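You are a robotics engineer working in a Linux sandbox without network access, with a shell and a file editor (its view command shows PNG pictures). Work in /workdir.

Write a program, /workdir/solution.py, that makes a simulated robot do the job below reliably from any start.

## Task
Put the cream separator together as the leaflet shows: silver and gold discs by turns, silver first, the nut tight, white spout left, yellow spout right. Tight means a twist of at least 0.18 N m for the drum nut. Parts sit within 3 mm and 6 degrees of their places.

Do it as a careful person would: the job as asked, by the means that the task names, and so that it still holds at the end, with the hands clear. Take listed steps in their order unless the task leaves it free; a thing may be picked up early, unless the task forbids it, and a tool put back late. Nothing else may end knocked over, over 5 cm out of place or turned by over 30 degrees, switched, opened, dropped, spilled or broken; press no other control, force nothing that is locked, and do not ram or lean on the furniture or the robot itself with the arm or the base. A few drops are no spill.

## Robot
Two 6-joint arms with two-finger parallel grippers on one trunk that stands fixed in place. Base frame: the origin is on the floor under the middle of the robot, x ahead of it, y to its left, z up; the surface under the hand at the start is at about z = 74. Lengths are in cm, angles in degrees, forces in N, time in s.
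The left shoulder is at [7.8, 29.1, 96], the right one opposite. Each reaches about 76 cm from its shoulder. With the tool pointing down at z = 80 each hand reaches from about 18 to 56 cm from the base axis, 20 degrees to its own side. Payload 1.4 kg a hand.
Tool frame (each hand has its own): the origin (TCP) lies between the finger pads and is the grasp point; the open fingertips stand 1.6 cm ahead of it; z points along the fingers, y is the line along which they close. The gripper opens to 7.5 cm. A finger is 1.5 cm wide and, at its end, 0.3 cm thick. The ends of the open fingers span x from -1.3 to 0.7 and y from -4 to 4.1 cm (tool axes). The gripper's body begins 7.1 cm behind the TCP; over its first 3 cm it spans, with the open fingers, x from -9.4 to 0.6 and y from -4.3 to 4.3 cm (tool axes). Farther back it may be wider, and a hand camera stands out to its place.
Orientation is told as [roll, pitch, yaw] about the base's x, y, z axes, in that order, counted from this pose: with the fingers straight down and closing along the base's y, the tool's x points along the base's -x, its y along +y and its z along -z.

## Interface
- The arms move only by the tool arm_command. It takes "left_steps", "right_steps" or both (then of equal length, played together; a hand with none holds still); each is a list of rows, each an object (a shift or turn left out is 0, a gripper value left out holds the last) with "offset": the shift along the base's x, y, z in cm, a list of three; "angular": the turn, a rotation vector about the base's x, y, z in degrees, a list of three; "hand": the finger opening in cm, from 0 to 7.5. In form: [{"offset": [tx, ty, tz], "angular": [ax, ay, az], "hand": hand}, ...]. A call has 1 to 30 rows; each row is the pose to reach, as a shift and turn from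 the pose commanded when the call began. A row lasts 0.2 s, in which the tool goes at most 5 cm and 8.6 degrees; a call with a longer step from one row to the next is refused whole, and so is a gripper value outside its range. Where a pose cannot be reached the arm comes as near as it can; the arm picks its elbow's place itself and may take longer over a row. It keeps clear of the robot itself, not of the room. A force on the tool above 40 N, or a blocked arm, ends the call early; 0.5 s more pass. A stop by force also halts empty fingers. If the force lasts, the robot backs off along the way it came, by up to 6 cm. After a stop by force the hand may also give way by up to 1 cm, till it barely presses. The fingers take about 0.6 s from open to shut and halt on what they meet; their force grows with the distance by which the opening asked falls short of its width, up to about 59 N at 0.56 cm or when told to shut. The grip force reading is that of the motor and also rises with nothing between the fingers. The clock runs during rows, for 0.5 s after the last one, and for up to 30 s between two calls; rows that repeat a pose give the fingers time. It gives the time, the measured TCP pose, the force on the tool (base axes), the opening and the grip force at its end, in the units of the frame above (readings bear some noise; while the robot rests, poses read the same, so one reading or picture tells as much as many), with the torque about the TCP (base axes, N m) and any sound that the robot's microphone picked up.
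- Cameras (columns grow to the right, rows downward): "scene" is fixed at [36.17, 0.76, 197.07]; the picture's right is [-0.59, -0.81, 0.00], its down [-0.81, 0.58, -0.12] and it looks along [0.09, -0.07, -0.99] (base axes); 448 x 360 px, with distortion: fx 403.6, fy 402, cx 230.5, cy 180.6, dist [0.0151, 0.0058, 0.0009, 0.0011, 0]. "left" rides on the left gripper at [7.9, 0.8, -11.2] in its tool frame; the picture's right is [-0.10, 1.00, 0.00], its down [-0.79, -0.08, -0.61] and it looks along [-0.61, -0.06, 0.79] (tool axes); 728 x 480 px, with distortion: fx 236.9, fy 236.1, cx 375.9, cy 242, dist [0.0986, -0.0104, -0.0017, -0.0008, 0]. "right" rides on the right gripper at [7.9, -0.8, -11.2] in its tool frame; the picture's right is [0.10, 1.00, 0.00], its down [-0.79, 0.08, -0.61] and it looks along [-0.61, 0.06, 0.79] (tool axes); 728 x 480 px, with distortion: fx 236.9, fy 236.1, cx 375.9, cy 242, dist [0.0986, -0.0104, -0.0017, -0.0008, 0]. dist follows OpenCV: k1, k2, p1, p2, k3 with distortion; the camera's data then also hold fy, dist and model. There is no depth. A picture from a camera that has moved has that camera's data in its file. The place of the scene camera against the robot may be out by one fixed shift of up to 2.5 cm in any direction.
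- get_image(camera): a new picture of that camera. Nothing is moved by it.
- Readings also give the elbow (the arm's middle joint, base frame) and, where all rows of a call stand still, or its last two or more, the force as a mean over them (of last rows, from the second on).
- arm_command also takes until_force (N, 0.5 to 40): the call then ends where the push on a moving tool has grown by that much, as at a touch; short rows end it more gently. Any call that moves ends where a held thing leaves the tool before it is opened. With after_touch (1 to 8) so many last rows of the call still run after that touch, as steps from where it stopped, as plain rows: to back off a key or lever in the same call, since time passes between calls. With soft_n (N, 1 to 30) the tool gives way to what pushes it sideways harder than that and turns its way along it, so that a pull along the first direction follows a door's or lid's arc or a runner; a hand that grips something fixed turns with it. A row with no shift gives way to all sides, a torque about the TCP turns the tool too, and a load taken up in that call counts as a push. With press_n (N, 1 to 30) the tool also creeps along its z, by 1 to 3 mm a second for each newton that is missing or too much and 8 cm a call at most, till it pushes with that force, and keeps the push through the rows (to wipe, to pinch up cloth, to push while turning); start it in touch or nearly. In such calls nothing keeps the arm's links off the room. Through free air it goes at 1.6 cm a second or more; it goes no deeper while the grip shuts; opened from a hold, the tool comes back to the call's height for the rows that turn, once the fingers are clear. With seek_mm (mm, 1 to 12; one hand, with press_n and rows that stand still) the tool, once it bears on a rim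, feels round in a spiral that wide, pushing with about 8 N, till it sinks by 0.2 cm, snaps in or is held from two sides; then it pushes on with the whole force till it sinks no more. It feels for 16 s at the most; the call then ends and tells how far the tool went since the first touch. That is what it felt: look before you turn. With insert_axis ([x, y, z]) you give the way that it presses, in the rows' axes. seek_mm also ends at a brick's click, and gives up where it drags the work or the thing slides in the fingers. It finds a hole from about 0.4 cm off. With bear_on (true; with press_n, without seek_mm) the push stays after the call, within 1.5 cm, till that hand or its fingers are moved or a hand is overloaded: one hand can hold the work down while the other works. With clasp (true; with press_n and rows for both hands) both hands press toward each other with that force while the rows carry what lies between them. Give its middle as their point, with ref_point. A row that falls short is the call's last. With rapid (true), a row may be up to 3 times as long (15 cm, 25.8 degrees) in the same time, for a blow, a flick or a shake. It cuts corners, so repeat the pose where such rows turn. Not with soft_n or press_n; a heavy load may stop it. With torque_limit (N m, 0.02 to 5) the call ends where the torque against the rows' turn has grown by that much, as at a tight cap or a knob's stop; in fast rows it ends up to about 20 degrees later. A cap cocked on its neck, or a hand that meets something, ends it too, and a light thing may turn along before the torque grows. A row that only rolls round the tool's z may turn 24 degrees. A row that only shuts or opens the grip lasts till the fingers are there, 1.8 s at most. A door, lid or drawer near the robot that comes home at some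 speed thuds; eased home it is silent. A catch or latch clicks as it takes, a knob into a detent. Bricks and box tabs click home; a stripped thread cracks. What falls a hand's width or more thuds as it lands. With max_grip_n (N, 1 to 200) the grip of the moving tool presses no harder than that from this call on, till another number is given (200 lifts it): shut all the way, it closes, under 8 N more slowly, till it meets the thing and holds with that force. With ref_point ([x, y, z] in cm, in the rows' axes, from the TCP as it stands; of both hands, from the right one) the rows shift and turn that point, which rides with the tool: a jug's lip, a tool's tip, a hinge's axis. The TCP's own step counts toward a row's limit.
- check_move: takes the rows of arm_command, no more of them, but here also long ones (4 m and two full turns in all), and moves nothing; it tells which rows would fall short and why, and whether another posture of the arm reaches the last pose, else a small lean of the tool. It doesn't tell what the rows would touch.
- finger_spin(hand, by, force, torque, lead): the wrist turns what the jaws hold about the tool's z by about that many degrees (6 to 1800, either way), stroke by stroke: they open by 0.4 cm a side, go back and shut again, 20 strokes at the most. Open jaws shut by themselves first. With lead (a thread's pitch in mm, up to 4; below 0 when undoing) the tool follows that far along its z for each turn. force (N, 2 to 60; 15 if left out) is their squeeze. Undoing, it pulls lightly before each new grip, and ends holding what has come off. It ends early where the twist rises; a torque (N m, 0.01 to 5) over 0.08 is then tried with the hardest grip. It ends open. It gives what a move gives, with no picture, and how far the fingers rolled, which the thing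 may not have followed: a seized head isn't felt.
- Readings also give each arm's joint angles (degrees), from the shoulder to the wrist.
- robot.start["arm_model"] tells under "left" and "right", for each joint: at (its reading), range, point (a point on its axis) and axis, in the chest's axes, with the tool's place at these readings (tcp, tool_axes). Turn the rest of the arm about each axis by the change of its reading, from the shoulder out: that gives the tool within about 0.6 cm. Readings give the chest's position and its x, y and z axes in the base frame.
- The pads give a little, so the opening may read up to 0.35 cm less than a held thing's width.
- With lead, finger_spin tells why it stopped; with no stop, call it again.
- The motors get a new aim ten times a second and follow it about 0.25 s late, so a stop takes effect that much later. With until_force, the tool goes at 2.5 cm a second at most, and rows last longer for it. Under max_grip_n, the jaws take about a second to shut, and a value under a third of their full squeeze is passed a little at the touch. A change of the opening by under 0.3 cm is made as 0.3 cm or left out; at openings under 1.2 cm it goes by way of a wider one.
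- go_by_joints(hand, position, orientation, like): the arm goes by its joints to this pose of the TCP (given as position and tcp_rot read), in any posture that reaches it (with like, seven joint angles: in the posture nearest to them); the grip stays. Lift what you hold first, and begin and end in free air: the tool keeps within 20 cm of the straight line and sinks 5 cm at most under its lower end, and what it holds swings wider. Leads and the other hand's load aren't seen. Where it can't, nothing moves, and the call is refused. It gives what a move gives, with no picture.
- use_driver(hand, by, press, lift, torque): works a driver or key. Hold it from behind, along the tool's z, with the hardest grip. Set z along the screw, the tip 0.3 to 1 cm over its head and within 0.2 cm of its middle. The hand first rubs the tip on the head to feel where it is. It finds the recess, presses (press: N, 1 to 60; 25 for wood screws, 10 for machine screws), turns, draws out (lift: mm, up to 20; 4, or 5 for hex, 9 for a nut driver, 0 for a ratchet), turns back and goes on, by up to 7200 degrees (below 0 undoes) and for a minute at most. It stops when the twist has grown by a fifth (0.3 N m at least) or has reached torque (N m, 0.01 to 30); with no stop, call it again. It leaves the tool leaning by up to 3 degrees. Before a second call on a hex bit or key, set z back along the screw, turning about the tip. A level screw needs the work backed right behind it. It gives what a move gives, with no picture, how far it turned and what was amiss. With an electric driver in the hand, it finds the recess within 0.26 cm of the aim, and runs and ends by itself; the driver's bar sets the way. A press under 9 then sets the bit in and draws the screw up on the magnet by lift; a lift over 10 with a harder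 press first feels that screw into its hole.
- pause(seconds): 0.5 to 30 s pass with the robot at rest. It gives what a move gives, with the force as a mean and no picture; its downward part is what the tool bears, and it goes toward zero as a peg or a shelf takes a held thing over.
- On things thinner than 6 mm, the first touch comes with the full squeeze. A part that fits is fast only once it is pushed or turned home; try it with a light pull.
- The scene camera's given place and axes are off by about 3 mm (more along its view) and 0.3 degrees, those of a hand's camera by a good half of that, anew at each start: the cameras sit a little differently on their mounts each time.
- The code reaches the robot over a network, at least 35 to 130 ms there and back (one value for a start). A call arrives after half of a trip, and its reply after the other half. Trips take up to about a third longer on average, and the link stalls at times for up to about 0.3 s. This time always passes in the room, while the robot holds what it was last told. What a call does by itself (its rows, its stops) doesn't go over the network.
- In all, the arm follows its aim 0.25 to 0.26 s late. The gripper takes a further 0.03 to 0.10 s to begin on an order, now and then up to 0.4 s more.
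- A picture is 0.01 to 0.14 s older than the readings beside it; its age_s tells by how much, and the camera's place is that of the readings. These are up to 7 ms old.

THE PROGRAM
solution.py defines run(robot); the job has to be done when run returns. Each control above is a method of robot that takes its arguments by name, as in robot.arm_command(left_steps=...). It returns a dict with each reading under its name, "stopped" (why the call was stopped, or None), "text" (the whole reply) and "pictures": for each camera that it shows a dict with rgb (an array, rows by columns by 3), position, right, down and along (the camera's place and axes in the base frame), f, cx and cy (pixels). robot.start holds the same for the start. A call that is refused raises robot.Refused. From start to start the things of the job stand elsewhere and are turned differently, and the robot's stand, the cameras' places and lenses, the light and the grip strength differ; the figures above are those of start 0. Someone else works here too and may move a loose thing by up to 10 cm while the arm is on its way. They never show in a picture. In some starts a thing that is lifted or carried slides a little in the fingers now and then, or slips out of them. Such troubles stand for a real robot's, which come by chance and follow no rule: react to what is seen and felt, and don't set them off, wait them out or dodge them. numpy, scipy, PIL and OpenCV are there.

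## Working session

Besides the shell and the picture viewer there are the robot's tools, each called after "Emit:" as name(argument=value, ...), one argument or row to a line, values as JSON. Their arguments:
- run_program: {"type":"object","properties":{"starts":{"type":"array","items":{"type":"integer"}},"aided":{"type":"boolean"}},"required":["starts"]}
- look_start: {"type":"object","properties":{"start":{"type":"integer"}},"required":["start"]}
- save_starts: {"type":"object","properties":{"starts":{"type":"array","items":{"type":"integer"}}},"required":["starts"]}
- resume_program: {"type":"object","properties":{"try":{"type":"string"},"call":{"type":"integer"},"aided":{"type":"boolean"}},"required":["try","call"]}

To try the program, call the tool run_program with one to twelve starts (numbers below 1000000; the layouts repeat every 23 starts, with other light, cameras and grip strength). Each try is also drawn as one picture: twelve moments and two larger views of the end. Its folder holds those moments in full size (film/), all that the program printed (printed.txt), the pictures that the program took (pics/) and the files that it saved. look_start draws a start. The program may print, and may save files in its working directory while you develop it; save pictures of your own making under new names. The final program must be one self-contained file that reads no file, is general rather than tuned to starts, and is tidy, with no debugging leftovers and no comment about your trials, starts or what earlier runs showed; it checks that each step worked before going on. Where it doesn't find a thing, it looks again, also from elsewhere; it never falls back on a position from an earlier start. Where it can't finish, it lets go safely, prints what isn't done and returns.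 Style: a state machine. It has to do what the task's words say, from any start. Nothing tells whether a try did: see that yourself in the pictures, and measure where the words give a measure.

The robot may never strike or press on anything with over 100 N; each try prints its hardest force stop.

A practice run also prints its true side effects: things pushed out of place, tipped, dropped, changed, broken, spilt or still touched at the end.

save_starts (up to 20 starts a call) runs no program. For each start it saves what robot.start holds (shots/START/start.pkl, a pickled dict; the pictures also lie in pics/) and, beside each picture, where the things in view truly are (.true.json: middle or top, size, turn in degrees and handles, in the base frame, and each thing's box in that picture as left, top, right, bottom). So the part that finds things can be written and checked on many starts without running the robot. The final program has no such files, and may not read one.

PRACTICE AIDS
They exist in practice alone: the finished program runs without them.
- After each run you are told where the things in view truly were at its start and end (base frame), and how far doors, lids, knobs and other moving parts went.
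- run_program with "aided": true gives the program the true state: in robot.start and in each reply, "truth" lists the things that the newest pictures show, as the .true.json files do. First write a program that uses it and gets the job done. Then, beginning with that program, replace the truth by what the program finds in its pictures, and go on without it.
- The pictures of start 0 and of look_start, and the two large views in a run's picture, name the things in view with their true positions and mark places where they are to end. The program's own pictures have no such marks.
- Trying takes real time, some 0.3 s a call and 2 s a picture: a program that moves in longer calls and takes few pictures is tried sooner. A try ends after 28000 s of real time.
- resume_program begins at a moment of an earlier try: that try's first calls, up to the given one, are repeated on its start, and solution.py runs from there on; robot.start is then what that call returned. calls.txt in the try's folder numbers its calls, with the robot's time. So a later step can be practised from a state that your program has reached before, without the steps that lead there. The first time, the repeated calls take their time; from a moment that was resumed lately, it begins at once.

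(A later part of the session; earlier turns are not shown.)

Emit:
run_program(
  starts=[116,117,118,119,120,121,122,123,124,125,126,109],
  aided=true,
)

```text
start 116: the program ran to its end; ended at 1612 s after 935 calls; force stops 0; side effects: none; picture: runs/053_start116/film.png
truly, at the start (base frame, cm): cream separator stand middle [49.2, 3.2, 79.9], turned 27.0 degrees; drum foot middle [39.2, 22.6, 79.6], turned -35.0 degrees; silver cone disc middle [43.8, 43.9, 76.9], turned -90.0 degrees; gold cone disc middle [35.0, 52.6, 76.9], turned -90.0 degrees; silver cone disc middle [60.7, 24.7, 76.9], turned -90.0 degrees; gold cone disc middle [52.5, 43.9, 76.9], turned -90.0 degrees; silver cone disc middle [52.4, 52.6, 76.9], turned -90.0 degrees; gold cone disc middle [43.8, 35.2, 76.9], turned -90.0 degrees; silver cone disc middle [60.6, 33.7, 76.9], turned -90.0 degrees; gold cone disc middle [43.7, 52.6, 76.9], turned -90.0 degrees; silver cone disc middle [52.5, 35.2, 76.9], turned -90.0 degrees; blue neck disc middle [34.2, 36.8, 76.2], turned 56.0 degrees; drum hood middle [49.7, 24.6, 78.4], turned -90.0 degrees; white milk spout middle [35.8, -45.1, 77.6], turned 99.0 degrees; yellow cream spout middle [50.6, -22.4, 77.1], turned -90.0 degrees; float chamber middle [72.9, -22.4, 76.7], turned 9.0 degrees
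truly, at the end (base frame, cm): cream separator stand middle [40.2, -2.2, 79.9], turned -89.0 degrees; white milk spout middle [37.3, 1.7, 87.8], turned -90.0 degrees; yellow cream spout middle [37.2, -6.0, 92.2], turned -90.0 degrees; float chamber middle [37.1, -2.1, 95.8], turned 32.0 degrees; red float middle [37.2, -2.3, 96.1], turned 50.0 degrees; milk tank middle [37.2, -2.1, 101.3], turned 32.0 degrees; milk stopper middle [37.1, -2.1, 103.5], turned -53.0 degrees; disc drying board middle [47.6, 38.1, 76.1], turned -90.0 degrees; spout drying board middle [52.0, -31.0, 75.6], turned -90.0 degrees
stand at [37.1  -2.33 74.1 ] -0.32 goal [37. -2.] strokes 5
pick: the neck isn't where it was
refound neck [39.1  29.73 74.84] [-0.01  0.    1.  ] from [34.17 36.86 74.97]
MISSED nut 0
tight 18 strokes, free 0.05, twist 0.40, h 18.20
The cream separator is put together.
calls 935 pics 200 cpu 212 MB 266

start 117: the program ran to its end; ended at 1853 s after 1115 calls; force stops 0; side effects: none; picture: runs/053_start117/film.png
truly, at the start (base frame, cm): cream separator stand middle [57.7, -6.7, 79.9], turned -66.0 degrees; drum foot middle [39.2, 10.4, 79.6], turned -76.0 degrees; silver cone disc middle [46.4, 32.8, 76.9], turned -88.0 degrees; gold cone disc middle [37.4, 41.2, 76.9], turned -88.0 degrees; silver cone disc middle [63.9, 14.0, 76.9], turned -88.0 degrees; gold cone disc middle [55.1, 33.1, 76.9], turned -88.0 degrees; silver cone disc middle [54.8, 41.7, 76.9], turned -88.0 degrees; gold cone disc middle [46.7, 24.1, 76.9], turned -88.0 degrees; silver cone disc middle [63.5, 23.0, 76.9], turned -88.0 degrees; gold cone disc middle [46.1, 41.5, 76.9], turned -88.0 degrees; silver cone disc middle [55.4, 24.4, 76.9], turned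 -88.0 degrees; blue neck disc middle [36.4, 25.7, 76.2], turned -48.0 degrees; drum hood middle [51.6, 15.6, 78.4], turned -53.0 degrees; white milk spout middle [39.1, -53.1, 77.6], turned 22.0 degrees; yellow cream spout middle [51.7, -31.6, 77.1], turned -89.0 degrees; float chamber middle [69.9, -32.1, 76.8], turned -130.0 degrees
truly, at the end (base frame, cm): cream separator stand middle [40.6, -9.0, 79.9], turned -90.0 degrees; drum foot middle [37.6, -9.0, 88.8], turned -95.0 degrees; drum hood middle [37.6, -8.9, 88.6], turned -89.0 degrees; white milk spout middle [37.6, -5.1, 87.8], turned -91.0 degrees; yellow cream spout middle [37.5, -12.9, 92.2], turned -90.0 degrees; float chamber middle [37.4, -9.0, 95.8], turned -100.0 degrees; milk tank middle [37.4, -9.0, 101.3], turned -65.0 degrees; milk stopper middle [37.3, -9.0, 103.5], turned -50.0 degrees; drum nut middle [37.6, -9.0, 92.9], turned -163.0 degrees; spout drying board middle [53.4, -40.2, 75.6], turned -89.0 degrees; disc drying board middle [50.4, 27.1, 76.1], turned -88.0 degrees
stand at [37.59 -8.87 73.99] -0.81 goal [37. -9.] strokes 5
search: the silver wasn't found
search: the silver wasn't found
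refound silver [63.97 13.84 75.95] [ 0.01 -0.01  1.  ] from [0. 0. 0.]
tight 17 strokes, free 0.04, twist 0.46, h 18.20
The cream separator is put together.
calls 1115 pics 270 cpu 266 MB 270

start 118: the program ran to its end; ended at 1584 s after 919 calls; force stops 0; side effects: none; picture: runs/053_start118/film.png
truly, at the start (base frame, cm): cream separator stand middle [56.7, -6.2, 79.9], turned 159.0 degrees; drum foot middle [39.9, 16.0, 79.6], turned 163.0 degrees; silver cone disc middle [47.5, 33.1, 76.9], turned -91.0 degrees; gold cone disc middle [39.0, 42.0, 76.9], turned -91.0 degrees; silver cone disc middle [63.9, 13.5, 76.9], turned -91.0 degrees; gold cone disc middle [56.2, 32.9, 76.9], turned -91.0 degrees; silver cone disc middle [56.4, 41.6, 76.9], turned -91.0 degrees; gold cone disc middle [47.3, 24.4, 76.9], turned -91.0 degrees; silver cone disc middle [64.1, 22.5, 76.9], turned -91.0 degrees; gold cone disc middle [47.7, 41.8, 76.9], turned -91.0 degrees; silver cone disc middle [56.0, 24.2, 76.9], turned -91.0 degrees; blue neck disc middle [38.6, 24.6, 76.2], turned -91.0 degrees; drum hood middle [52.5, 12.7, 78.4], turned 179.0 degrees; white milk spout middle [38.5, -49.2, 77.6], turned -90.0 degrees; yellow cream spout middle [50.5, -32.4, 77.1], turned -90.0 degrees; float chamber middle [73.6, -33.4, 76.6], turned -9.0 degrees
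truly, at the end (base frame, cm): cream separator stand middle [39.8, -10.0, 79.9], turned -89.0 degrees; drum foot middle [36.8, -10.1, 88.8], turned 86.0 degrees; drum hood middle [36.8, -10.2, 88.6], turned 145.0 degrees; white milk spout middle [36.7, -6.2, 87.8], turned -89.0 degrees; yellow cream spout middle [36.8, -14.0, 92.2], turned -89.0 degrees; float chamber middle [36.7, -10.1, 95.8], turned 26.0 degrees; milk tank middle [36.8, -10.1, 101.3], turned 157.0 degrees; milk stopper middle [36.8, -10.1, 103.5], turned -49.0 degrees; drum nut middle [36.8, -10.1, 92.9], turned 57.0 degrees; spout drying board middle [52.0, -41.0, 75.6], turned -90.0 degrees; disc drying board middle [51.2, 27.2, 76.1], turned -91.0 degrees
stand at [ 36.82 -10.25  74.22] 1.30 goal [37. -9.] strokes 4
tight 18 strokes, free 0.04, twist 0.43, h 18.21
The cream separator is put together.
calls 919 pics 190 cpu 204 MB 261

start 119: the program ran to its end; ended at 1508 s after 888 calls; force stops 0; side effects: none; picture: runs/053_start119/film.png
truly, at the start (base frame, cm): cream separator stand middle [55.0, -13.4, 79.9], turned -91.0 degrees; drum foot middle [37.2, 10.3, 79.6], turned -84.0 degrees; silver cone disc middle [41.0, 27.8, 76.9], turned -81.0 degrees; gold cone disc middle [31.0, 34.9, 76.9], turned -81.0 degrees; silver cone disc middle [60.8, 11.5, 76.9], turned -81.0 degrees; gold cone disc middle [49.6, 29.2, 76.9], turned -81.0 degrees; silver cone disc middle [48.2, 37.8, 76.9], turned -81.0 degrees; gold cone disc middle [42.5, 19.2, 76.9], turned -81.0 degrees; silver cone disc middle [59.3, 20.4, 76.9], turned -81.0 degrees; gold cone disc middle [39.6, 36.4, 76.9], turned -81.0 degrees; silver cone disc middle [51.0, 20.7, 76.9],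 turned -81.0 degrees; blue neck disc middle [30.8, 17.9, 76.2], turned -61.0 degrees; drum hood middle [53.5, 5.3, 78.4], turned 83.0 degrees; white milk spout middle [34.8, -60.7, 77.6], turned 100.0 degrees; yellow cream spout middle [46.7, -37.3, 77.1], turned -88.0 degrees; float chamber middle [66.1, -35.2, 76.8], turned -158.0 degrees
truly, at the end (base frame, cm): cream separator stand middle [38.7, -9.5, 79.9], turned -91.0 degrees; drum foot middle [35.7, -9.4, 88.8], turned -96.0 degrees; drum hood middle [35.6, -9.4, 88.6], turned 46.0 degrees; white milk spout middle [35.7, -5.6, 87.8], turned -92.0 degrees; yellow cream spout middle [35.6, -13.3, 92.2], turned -92.0 degrees; float chamber middle [35.7, -9.5, 95.8], turned -118.0 degrees; red float middle [35.8, -9.3, 96.1], turned -43.0 degrees; milk tank middle [35.7, -9.4, 101.3], turned 139.0 degrees; milk stopper middle [35.7, -9.5, 103.5], turned -31.0 degrees; drum nut middle [35.7, -9.4, 92.9], turned -25.0 degrees; spout drying board middle [48.5, -45.9, 75.6], turned -88.0 degrees; disc drying board middle [45.7, 22.7, 76.1], turned -81.0 degrees
stand at [35.64 -9.34 74.14] -1.84 goal [34.  -8.5] strokes 5
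tight 17 strokes, free 0.03, twist 0.40, h 18.20
The cream separator is put together.
calls 888 pics 180 cpu 193 MB 262

start 120: the program ran to its end; ended at 1685 s after 954 calls; force stops 1, the hardest at 40 N; side effects: none; picture: runs/053_start120/film.png
truly, at the start (base frame, cm): cream separator stand middle [55.8, -9.5, 79.9], turned -101.0 degrees; drum foot middle [35.2, 11.3, 79.6], turned -143.0 degrees; silver cone disc middle [45.1, 31.7, 76.9], turned -85.0 degrees; gold cone disc middle [35.7, 39.7, 76.9], turned -85.0 degrees; silver cone disc middle [63.4, 13.9, 76.9], turned -85.0 degrees; gold cone disc middle [53.7, 32.4, 76.9], turned -85.0 degrees; silver cone disc middle [53.0, 41.1, 76.9], turned -85.0 degrees; gold cone disc middle [45.8, 23.0, 76.9], turned -85.0 degrees; silver cone disc middle [62.7, 22.8, 76.9], turned -85.0 degrees; gold cone disc middle [44.4, 40.4, 76.9], turned -85.0 degrees; silver cone disc middle [54.5, 23.8, 76.9], turned -85.0 degrees; blue neck disc middle [37.1, 22.3, 76.2], turned -85.0 degrees; drum hood middle [50.6, 10.4, 78.4], turned -148.0 degrees; white milk spout middle [37.9, -54.7, 77.6], turned 99.0 degrees; yellow cream spout middle [50.5, -32.4, 77.1], turned -90.0 degrees; float chamber middle [66.7, -33.9, 76.8], turned 133.0 degrees
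truly, at the end (base frame, cm): cream separator stand middle [41.2, -8.9, 79.9], turned -90.0 degrees; drum foot middle [38.2, -8.9, 88.8], turned 175.0 degrees; drum hood middle [38.2, -8.9, 88.6], turned -122.0 degrees; white milk spout middle [38.0, -5.2, 87.8], turned -89.0 degrees; yellow cream spout middle [38.0, -12.8, 92.2], turned -90.0 degrees; float chamber middle [38.0, -9.0, 95.8], turned 174.0 degrees; red float middle [37.9, -9.0, 96.1], turned -89.0 degrees; milk tank middle [37.9, -9.0, 101.3], turned -154.0 degrees; milk stopper middle [37.9, -9.0, 103.5], turned -86.0 degrees; drum nut middle [38.2, -8.9, 92.9], turned 10.0 degrees; spout drying board middle [52.0, -41.0, 75.6], turned -90.0 degrees; disc drying board middle [49.3, 26.3, 76.1], turned -85.0 degrees
stand at [38.01 -8.75 74.15] 0.02 goal [37. -9.] strokes 6
carry: the left arm was stopped on its way: stopped in row 7 (left hand): the held thing left the tool; the commanded pose is now the measured one
refound hood [49.21  2.28 74.03] [0.01 0.   1.  ] from [48.05  0.67 87.6 ]
tight 17 strokes, free 0.04, twist 0.38, h 18.20
pick: the right arm was stopped: stopped in row 4 (right hand): the held thing left the tool; the commanded pose is now the measured one
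refound plug [ 38.76 -35.09  74.86] [ 0.01 -0.    1.  ] from [ 39.2  -35.19  77.78]
The cream separator is put together.
calls 954 pics 203 cpu 259 MB 260

start 121: the program ran to its end; ended at 3155 s after 1158 calls; force stops 0; side effects: none; picture: runs/053_start121/film.png
truly, at the start (base frame, cm): cream separator stand middle [53.3, -6.5, 79.9], turned -19.0 degrees; drum foot middle [36.5, 11.4, 79.6], turned -117.0 degrees; silver cone disc middle [40.1, 33.4, 76.9], turned -88.0 degrees; gold cone disc middle [31.1, 41.8, 76.9], turned -88.0 degrees; silver cone disc middle [57.6, 14.8, 76.9], turned -88.0 degrees; gold cone disc middle [48.8, 33.8, 76.9], turned -88.0 degrees; silver cone disc middle [48.5, 42.5, 76.9], turned -88.0 degrees; gold cone disc middle [40.4, 24.8, 76.9], turned -88.0 degrees; silver cone disc middle [57.3, 23.8, 76.9], turned -88.0 degrees; gold cone disc middle [39.8, 42.1, 76.9], turned -88.0 degrees; silver cone disc middle [49.1, 25.1, 76.9], turned -88.0 degrees; blue neck disc middle [26.0, 20.7, 76.0], turned 32.0 degrees; drum hood middle [46.4, 13.3, 78.4], turned -102.0 degrees; white milk spout middle [34.6, -49.0, 77.6], turned -89.0 degrees; yellow cream spout middle [46.3, -32.0, 77.1], turned -89.0 degrees; float chamber middle [67.1, -29.5, 76.8], turned 163.0 degrees
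truly, at the end (base frame, cm): cream separator stand middle [38.5, -8.6, 79.9], turned -88.0 degrees; drum foot middle [35.5, -8.8, 88.8], turned 177.0 degrees; drum hood middle [35.4, -8.8, 88.6], turned -148.0 degrees; white milk spout middle [35.3, -4.9, 87.8], turned -88.0 degrees; yellow cream spout middle [35.5, -12.6, 92.2], turned -87.0 degrees; float chamber middle [35.3, -8.8, 95.8], turned -164.0 degrees; red float middle [35.3, -8.7, 96.1], turned -176.0 degrees; milk tank middle [35.3, -8.7, 101.3], turned -3.0 degrees; milk stopper middle [35.2, -8.7, 103.5], turned -37.0 degrees; drum nut middle [35.5, -8.8, 92.9], turned 179.0 degrees; spout drying board middle [47.9, -40.6, 75.6], turned -89.0 degrees; disc drying board middle [44.1, 27.8, 76.1], turned -88.0 degrees
stand at [35.21 -8.84 74.01] 2.06 goal [34. -9.] strokes 5
pick: the foot isn't where it was
refound foot [35.83 17.67 74.87] [0.01 0.   1.  ] from [36.37 11.25 74.82]
tight 17 strokes, free 0.04, twist 0.41, h 18.20
The cream separator is put together.
calls 1158 pics 192 cpu 269 MB 269

start 122: the program ran to its end; ended at 1667 s after 967 calls; force stops 0; side effects: none; picture: runs/053_start122/film.png
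truly, at the start (base frame, cm): cream separator stand middle [53.7, -2.1, 79.9], turned -12.0 degrees; drum foot middle [31.0, 15.9, 79.4], turned -24.0 degrees; silver cone disc middle [46.0, 38.0, 76.9], turned -91.0 degrees; gold cone disc middle [37.4, 46.8, 76.9], turned -91.0 degrees; silver cone disc middle [62.5, 18.5, 76.9], turned -91.0 degrees; gold cone disc middle [54.7, 37.9, 76.9], turned -91.0 degrees; silver cone disc middle [54.8, 46.6, 76.9], turned -91.0 degrees; gold cone disc middle [45.9, 29.3, 76.9], turned -91.0 degrees; silver cone disc middle [62.7, 27.5, 76.9], turned -91.0 degrees; gold cone disc middle [46.1, 46.7, 76.9], turned -91.0 degrees; silver cone disc middle [54.6, 29.2, 76.9], turned -91.0 degrees; blue neck disc middle [37.2, 29.4, 76.2], turned -91.0 degrees; drum hood middle [51.5, 18.6, 78.4], turned -91.0 degrees; white milk spout middle [38.4, -45.6, 77.6], turned -2.0 degrees; yellow cream spout middle [49.1, -27.8, 77.1], turned -91.0 degrees; float chamber middle [69.1, -25.9, 76.8], turned -75.0 degrees
truly, at the end (base frame, cm): cream separator stand middle [41.4, -8.2, 79.9], turned -87.0 degrees; drum foot middle [38.4, -8.3, 88.8], turned -2.0 degrees; drum hood middle [38.4, -8.4, 88.6], turned -134.0 degrees; white milk spout middle [38.3, -4.5, 87.8], turned -88.0 degrees; yellow cream spout middle [38.6, -12.3, 92.2], turned -87.0 degrees; float chamber middle [38.4, -8.4, 95.8], turned -41.0 degrees; red float middle [38.5, -8.4, 96.1], turned -16.0 degrees; milk tank middle [38.4, -8.4, 101.3], turned -110.0 degrees; milk stopper middle [38.4, -8.4, 103.5], turned -59.0 degrees; drum nut middle [38.4, -8.3, 92.9], turned -44.0 degrees; spout drying board middle [50.5, -36.5, 75.6], turned -91.0 degrees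; disc drying board middle [49.7, 32.1, 76.1], turned -91.0 degrees
stand at [38.45 -8.27 73.85] 1.93 goal [37.5 -8. ] strokes 6
pick: the neck isn't where it was
refound neck [38.69 19.78 75.05] [-0.01 -0.    1.  ] from [37.63 29.57 75.01]
tight 18 strokes, free 0.06, twist 0.46, h 18.20
The cream separator is put together.
calls 967 pics 206 cpu 229 MB 265

start 123: the program ran to its end; ended at 1847 s after 1107 calls; force stops 0; side effects: none; picture: runs/053_start123/film.png
truly, at the start (base frame, cm): cream separator stand middle [53.0, -6.9, 79.9], turned 27.0 degrees; drum foot middle [35.2, 10.3, 79.6], turned -48.0 degrees; silver cone disc middle [47.4, 33.4, 76.9], turned -89.0 degrees; gold cone disc middle [38.5, 41.9, 76.9], turned -89.0 degrees; silver cone disc middle [64.6, 14.4, 76.9], turned -89.0 degrees; gold cone disc middle [56.1, 33.6, 76.9], turned -89.0 degrees; silver cone disc middle [55.9, 42.3, 76.9], turned -89.0 degrees; gold cone disc middle [47.6, 24.7, 76.9], turned -89.0 degrees; silver cone disc middle [64.4, 23.4, 76.9], turned -89.0 degrees; gold cone disc middle [47.2, 42.1, 76.9], turned -89.0 degrees; silver cone disc middle [56.3, 24.9, 76.9], turned -89.0 degrees; blue neck disc middle [37.3, 21.8, 76.2], turned 132.0 degrees; drum hood middle [47.4, 13.4, 78.4], turned -144.0 degrees; white milk spout middle [37.9, -55.0, 77.6], turned 48.0 degrees; yellow cream spout middle [49.7, -32.7, 77.1], turned -89.0 degrees; float chamber middle [68.7, -30.7, 76.8], turned -152.0 degrees
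truly, at the end (base frame, cm): cream separator stand middle [40.6, -8.9, 79.9], turned -91.0 degrees; drum foot middle [37.6, -8.8, 88.8], turned -5.0 degrees; drum hood middle [37.6, -8.9, 88.6], turned -179.0 degrees; white milk spout middle [37.6, -5.1, 87.8], turned -91.0 degrees; yellow cream spout middle [37.4, -12.8, 92.2], turned -91.0 degrees; float chamber middle [37.4, -9.0, 95.8], turned -120.0 degrees; red float middle [37.5, -9.0, 96.1], turned -101.0 degrees; milk tank middle [37.3, -9.0, 101.3], turned -15.0 degrees; milk stopper middle [37.3, -9.0, 103.5], turned -41.0 degrees; drum nut middle [37.6, -8.8, 92.9], turned -148.0 degrees; spout drying board middle [51.4, -41.3, 75.6], turned -89.0 degrees; disc drying board middle [51.3, 27.7, 76.1], turned -89.0 degrees
stand at [37.49 -8.67 74.28] -0.37 goal [37. -9.] strokes 6
carry: the foot can't be set down as it is held
carry: the foot can't be set down as it is held
carry: the foot can't be set down as it is held
carry: the left arm was stopped on its way: stopped in row 5 (left hand): the held thing left the tool; the commanded pose is now the measured one
refound foot [35.66  7.88 75.05] [ 0.02 -0.21  0.98] from [36.87  7.8  84.21]
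search: the silver wasn't found
refound silver [64.25 14.43 75.88] [0.01 0.01 1.  ] from [0. 0. 0.]
tight 18 strokes, free 0.04, twist 0.42, h 18.20
The cream separator is put together.
calls 1107 pics 264 cpu 288 MB 272

start 124: the program ran to its end; ended at 1532 s after 926 calls; force stops 0; side effects: none; picture: runs/053_start124/film.png
truly, at the start (base frame, cm): cream separator stand middle [52.1, -11.9, 79.9], turned 1.0 degrees; drum foot middle [30.1, 11.3, 79.6], turned -46.0 degrees; silver cone disc middle [41.1, 32.6, 76.9], turned -89.0 degrees; gold cone disc middle [32.3, 41.3, 76.9], turned -89.0 degrees; silver cone disc middle [58.1, 13.5, 76.9], turned -89.0 degrees; gold cone disc middle [49.8, 32.7, 76.9], turned -89.0 degrees; silver cone disc middle [49.7, 41.4, 76.9], turned -89.0 degrees; gold cone disc middle [41.2, 23.9, 76.9], turned -89.0 degrees; silver cone disc middle [58.0, 22.5, 76.9], turned -89.0 degrees; gold cone disc middle [41.0, 41.3, 76.9], turned -89.0 degrees; silver cone disc middle [49.9, 24.0, 76.9], turned -89.0 degrees; blue neck disc middle [32.5, 23.9, 76.2], turned -89.0 degrees; drum hood middle [47.6, 16.5, 78.4], turned -1.0 degrees; white milk spout middle [31.3, -53.7, 77.6], turned -93.0 degrees; yellow cream spout middle [45.5, -37.4, 77.1], turned -90.0 degrees; float chamber middle [65.2, -36.8, 76.8], turned 92.0 degrees
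truly, at the end (base frame, cm): cream separator stand middle [37.1, -8.6, 79.9], turned -90.0 degrees; drum foot middle [34.1, -8.6, 88.8], turned -95.0 degrees; drum hood middle [34.1, -8.6, 88.6], turned -46.0 degrees; white milk spout middle [34.2, -4.8, 87.8], turned -90.0 degrees; yellow cream spout middle [34.1, -12.5, 92.2], turned -90.0 degrees; float chamber middle [34.1, -8.7, 95.8], turned 135.0 degrees; red float middle [34.2, -8.6, 96.1], turned -54.0 degrees; milk tank middle [34.2, -8.8, 101.3], turned -179.0 degrees; milk stopper middle [34.1, -8.9, 103.5], turned -30.0 degrees; drum nut middle [34.1, -8.6, 92.9], turned -143.0 degrees; spout drying board middle [47.0, -46.0, 75.6], turned -90.0 degrees; disc drying board middle [44.9, 26.9, 76.1], turned -89.0 degrees
stand at [34.17 -8.22 74.32] 0.39 goal [34.  -7.5] strokes 5
carry: the left arm was stopped on its way: stopped in row 6 (left hand): the held thing left the tool; the commanded pose is now the measured one
refound silver [49.48 41.75 76.1 ] [0. 0. 1.] from [52.53 37.32 86.96]
tight 18 strokes, free 0.04, twist 0.43, h 18.20
The cream separator is put together.
calls 926 pics 198 cpu 201 MB 260

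start 125: the program ran to its end; ended at 1651 s after 976 calls; force stops 0; side effects: none; picture: runs/053_start125/film.png
truly, at the start (base frame, cm): cream separator stand middle [54.4, 1.9, 79.9], turned -78.0 degrees; drum foot middle [36.9, 17.8, 79.6], turned 138.0 degrees; silver cone disc middle [42.1, 41.8, 76.9], turned -92.0 degrees; gold cone disc middle [33.7, 50.7, 76.9], turned -92.0 degrees; silver cone disc middle [58.4, 22.0, 76.9], turned -92.0 degrees; gold cone disc middle [50.8, 41.5, 76.9], turned -92.0 degrees; silver cone disc middle [51.0, 50.2, 76.9], turned -92.0 degrees; gold cone disc middle [41.9, 33.1, 76.9], turned -92.0 degrees; silver cone disc middle [58.6, 31.0, 76.9], turned -92.0 degrees; gold cone disc middle [42.4, 50.5, 76.9], turned -92.0 degrees; silver cone disc middle [50.6, 32.8, 76.9], turned -92.0 degrees; blue neck disc middle [32.3, 31.4, 76.2], turned -88.0 degrees; drum hood middle [49.4, 20.6, 78.4], turned 59.0 degrees; white milk spout middle [32.3, -45.2, 77.6], turned -89.0 degrees; yellow cream spout middle [44.1, -28.2, 77.1], turned -89.0 degrees; float chamber middle [65.0, -26.6, 76.8], turned 62.0 degrees
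truly, at the end (base frame, cm): cream separator stand middle [37.8, -6.6, 79.9], turned -90.0 degrees; white milk spout middle [34.7, -2.8, 87.8], turned -90.0 degrees; yellow cream spout middle [34.6, -10.5, 92.2], turned -91.0 degrees; float chamber middle [34.7, -6.6, 95.8], turned 124.0 degrees; red float middle [34.8, -6.6, 96.1], turned 24.0 degrees; milk tank middle [34.7, -6.5, 101.3], turned 151.0 degrees; milk stopper middle [34.7, -6.6, 103.5], turned -69.0 degrees; disc drying board middle [45.7, 35.9, 76.1], turned -92.0 degrees; spout drying board middle [45.7, -36.8, 75.6], turned -89.0 degrees
stand at [34.57 -6.59 74.21] -0.08 goal [34. -7.] strokes 6
pick: the left arm was stopped: stopped in row 6 (left hand): the held thing left the tool; the commanded pose is now the measured one
refound neck [32.3  31.58 75.  ] [ 0. -0.  1.] from [32.01 31.76 77.62]
tight 18 strokes, free 0.04, twist 0.45, h 18.20
carry: the right arm was stopped on its way: stopped in row 9 (right hand): the held thing left the tool; the commanded pose is now the measured one
refound chamber [ 68.56 -22.8   74.22] [0.11 0.01 0.99] from [ 62.62 -19.86  90.48]
The cream separator is put together.
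calls 976 pics 212 cpu 226 MB 260

start 126: the program ran to its end; ended at 1591 s after 948 calls; force stops 1, the hardest at 40 N; side effects: none; picture: runs/053_start126/film.png
truly, at the start (base frame, cm): cream separator stand middle [55.9, -5.4, 79.9], turned 79.0 degrees; drum foot middle [40.5, 10.8, 79.6], turned 55.0 degrees; silver cone disc middle [47.9, 35.4, 76.9], turned -84.0 degrees; gold cone disc middle [38.3, 43.1, 76.9], turned -84.0 degrees; silver cone disc middle [66.7, 18.0, 76.9], turned -84.0 degrees; gold cone disc middle [56.6, 36.4, 76.9], turned -84.0 degrees; silver cone disc middle [55.6, 45.0, 76.9], turned -84.0 degrees; gold cone disc middle [48.8, 26.8, 76.9], turned -84.0 degrees; silver cone disc middle [65.7, 27.0, 76.9], turned -84.0 degrees; gold cone disc middle [47.0, 44.1, 76.9], turned -84.0 degrees; silver cone disc middle [57.5, 27.7, 76.9], turned -84.0 degrees; blue neck disc middle [40.1, 28.4, 76.2], turned -149.0 degrees; drum hood middle [50.7, 16.0, 78.4], turned -38.0 degrees; white milk spout middle [46.6, -55.6, 77.6], turned 85.0 degrees; yellow cream spout middle [50.7, -33.5, 77.1], turned -92.0 degrees; float chamber middle [69.0, -28.0, 76.8], turned -144.0 degrees
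truly, at the end (base frame, cm): cream separator stand middle [41.0, -8.8, 79.9], turned -88.0 degrees; drum foot middle [38.0, -8.9, 88.8], turned -3.0 degrees; drum hood middle [38.0, -8.9, 88.6], turned -71.0 degrees; white milk spout middle [37.9, -5.0, 87.8], turned -89.0 degrees; yellow cream spout middle [38.1, -12.8, 92.2], turned -87.0 degrees; float chamber middle [37.9, -8.9, 95.8], turned -114.0 degrees; red float middle [37.9, -8.8, 96.1], turned 26.0 degrees; milk tank middle [37.8, -8.9, 101.3], turned -86.0 degrees; milk stopper middle [37.7, -8.9, 103.5], turned -50.0 degrees; drum nut middle [38.0, -8.9, 92.9], turned 139.0 degrees; spout drying board middle [51.9, -42.2, 75.6], turned -92.0 degrees; disc drying board middle [52.3, 30.1, 76.1], turned -84.0 degrees
stand at [37.97 -8.76 74.05] 2.38 goal [37. -9.] strokes 6
tight 18 strokes, free 0.04, twist 0.42, h 18.20
The cream separator is put together.
calls 948 pics 195 cpu 206 MB 283

start 109: the program ran to its end; ended at 1578 s after 902 calls; force stops 0; side effects: none; picture: runs/053_start109/film.png
truly, at the start (base frame, cm): cream separator stand middle [52.2, -4.5, 79.9], turned -5.0 degrees; drum foot middle [34.3, 15.6, 79.6], turned 52.0 degrees; silver cone disc middle [37.8, 38.6, 76.9], turned -90.0 degrees; gold cone disc middle [29.1, 47.3, 76.9], turned -90.0 degrees; silver cone disc middle [54.6, 19.2, 76.9], turned -90.0 degrees; gold cone disc middle [46.5, 38.5, 76.9], turned -90.0 degrees; silver cone disc middle [46.5, 47.2, 76.9], turned -90.0 degrees; gold cone disc middle [37.8, 29.9, 76.9], turned -90.0 degrees; silver cone disc middle [54.6, 28.2, 76.9], turned -90.0 degrees; gold cone disc middle [37.8, 47.3, 76.9], turned -90.0 degrees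; silver cone disc middle [46.5, 29.8, 76.9], turned -90.0 degrees; blue neck disc middle [29.5, 31.9, 76.2], turned 165.0 degrees; drum hood middle [44.5, 21.8, 78.4], turned 97.0 degrees; white milk spout middle [32.4, -48.3, 77.6], turned -91.0 degrees; yellow cream spout middle [44.6, -31.6, 77.1], turned -91.0 degrees; float chamber middle [65.7, -29.0, 76.8], turned 15.0 degrees
truly, at the end (base frame, cm): cream separator stand middle [38.3, -7.3, 79.9], turned -88.0 degrees; drum foot middle [35.3, -7.4, 88.8], turned -3.0 degrees; drum hood middle [35.3, -7.4, 88.6], turned 93.0 degrees; white milk spout middle [35.3, -3.6, 87.8], turned -88.0 degrees; yellow cream spout middle [35.3, -11.2, 92.2], turned -88.0 degrees; float chamber middle [35.1, -7.3, 95.8], turned 58.0 degrees; red float middle [35.2, -7.3, 96.1], turned 144.0 degrees; milk tank middle [35.1, -7.4, 101.3], turned -106.0 degrees; milk stopper middle [35.1, -7.4, 103.5], turned -49.0 degrees; drum nut middle [35.3, -7.4, 92.9], turned 166.0 degrees; spout drying board middle [46.0, -40.3, 75.6], turned -91.0 degrees; disc drying board middle [41.6, 32.8, 76.1], turned -90.0 degrees
stand at [35.12 -7.22 74.07] 1.54 goal [34.  -7.5] strokes 5
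pick: the hood isn't where it was
refound hood [38.32 20.44 74.79] [ 0. -0.  1.] from [44.36 21.87 74.75]
tight 17 strokes, free 0.03, twist 0.42, h 18.20
The cream separator is put together.
calls 902 pics 189 cpu 245 MB 261
```

```bash
cd /workdir; ls; ls src dev tmp | head -120; wc -l src/*.py; ls runs | tail -30; free -m
```

```text
__pycache__
dev
old
pics
runs
shots
solution.py
src
start0
tmp
dev:
ba.py
ba2.py
bot2.py
crop.py
drop.py
e1.py
e2.py
e3.py
e4.py
e5.py
ed.py
explib.py
kin.py
last.sh
lib.py
mk.sh
mont.py
pic.py
rec.py
s1.py

src:
00_head.py
10_vision.py
20_parts.py
30_arm.py
40_survey.py
50_plan.py
60_job.py

tmp:
T052.py
a.png
b.png
b1.py
b2.py
b3.py
c1.py
c1a.txt
c1b.txt
c2.py
c3.py
c4.py
c5.py
c6.py
c7.py
c8.py
c9.py
cal_035_start15.pkl
cal_035_start4.pkl
cal_035_start6.pkl
cal_035_start7.pkl
cal_041_start15.pkl
cal_041_start24.pkl
cal_041_start3.pkl
cal_041_start4.pkl
cal_041_start6.pkl
cal_041_start7.pkl
d1.py
e.py
e1.py
e2.py
e3.py
e4.py
e5.py
e6.py
e7.py
eq.py
eq_a.txt
eq_b.txt
f1.py
f2.py
f3.py
g1.py
g2.py
g3.py
g4.py
g5.py
geo.py
h1.py
h2.py
h3.py
h4.py
h5.py
h6.py
h7.py
h8.py
h9.py
hook1.py
k1.py
k2.py
k3.py
k4.py
k5.py
k6.py
k7.py
k8.py
k9.py
l1.py
l1_foot.txt
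l1_hood.txt
l1_plug.txt
l2.py
l2b.txt
lag.pkl
m1.png
m1.py
m2.png
m3.py
mem.py
mont.py
o1
o1.py
o1.txt
o2
o2.py
o2.txt
p1.py
p1_046_start35.txt
   114 src/00_head.py
   392 src/10_vision.py
   112 src/20_parts.py
   269 src/30_arm.py
   309 src/40_survey.py
   284 src/50_plan.py
   769 src/60_job.py
  2249 total
051_start100
051_start101
051_start102
051_start103
051_start104
051_start105
052_start103
052_start104
052_start106
052_start107
052_start108
052_start109
052_start110
052_start111
052_start112
052_start113
052_start114
052_start115
053_start109
053_start116
053_start117
053_start118
053_start119
053_start120
053_start121
053_start122
053_start123
053_start124
053_start125
053_start126
               total        used        free      shared  buff/cache   available
Mem:            3984         369        3011          13         857        3615
Swap:              0           0           0
```

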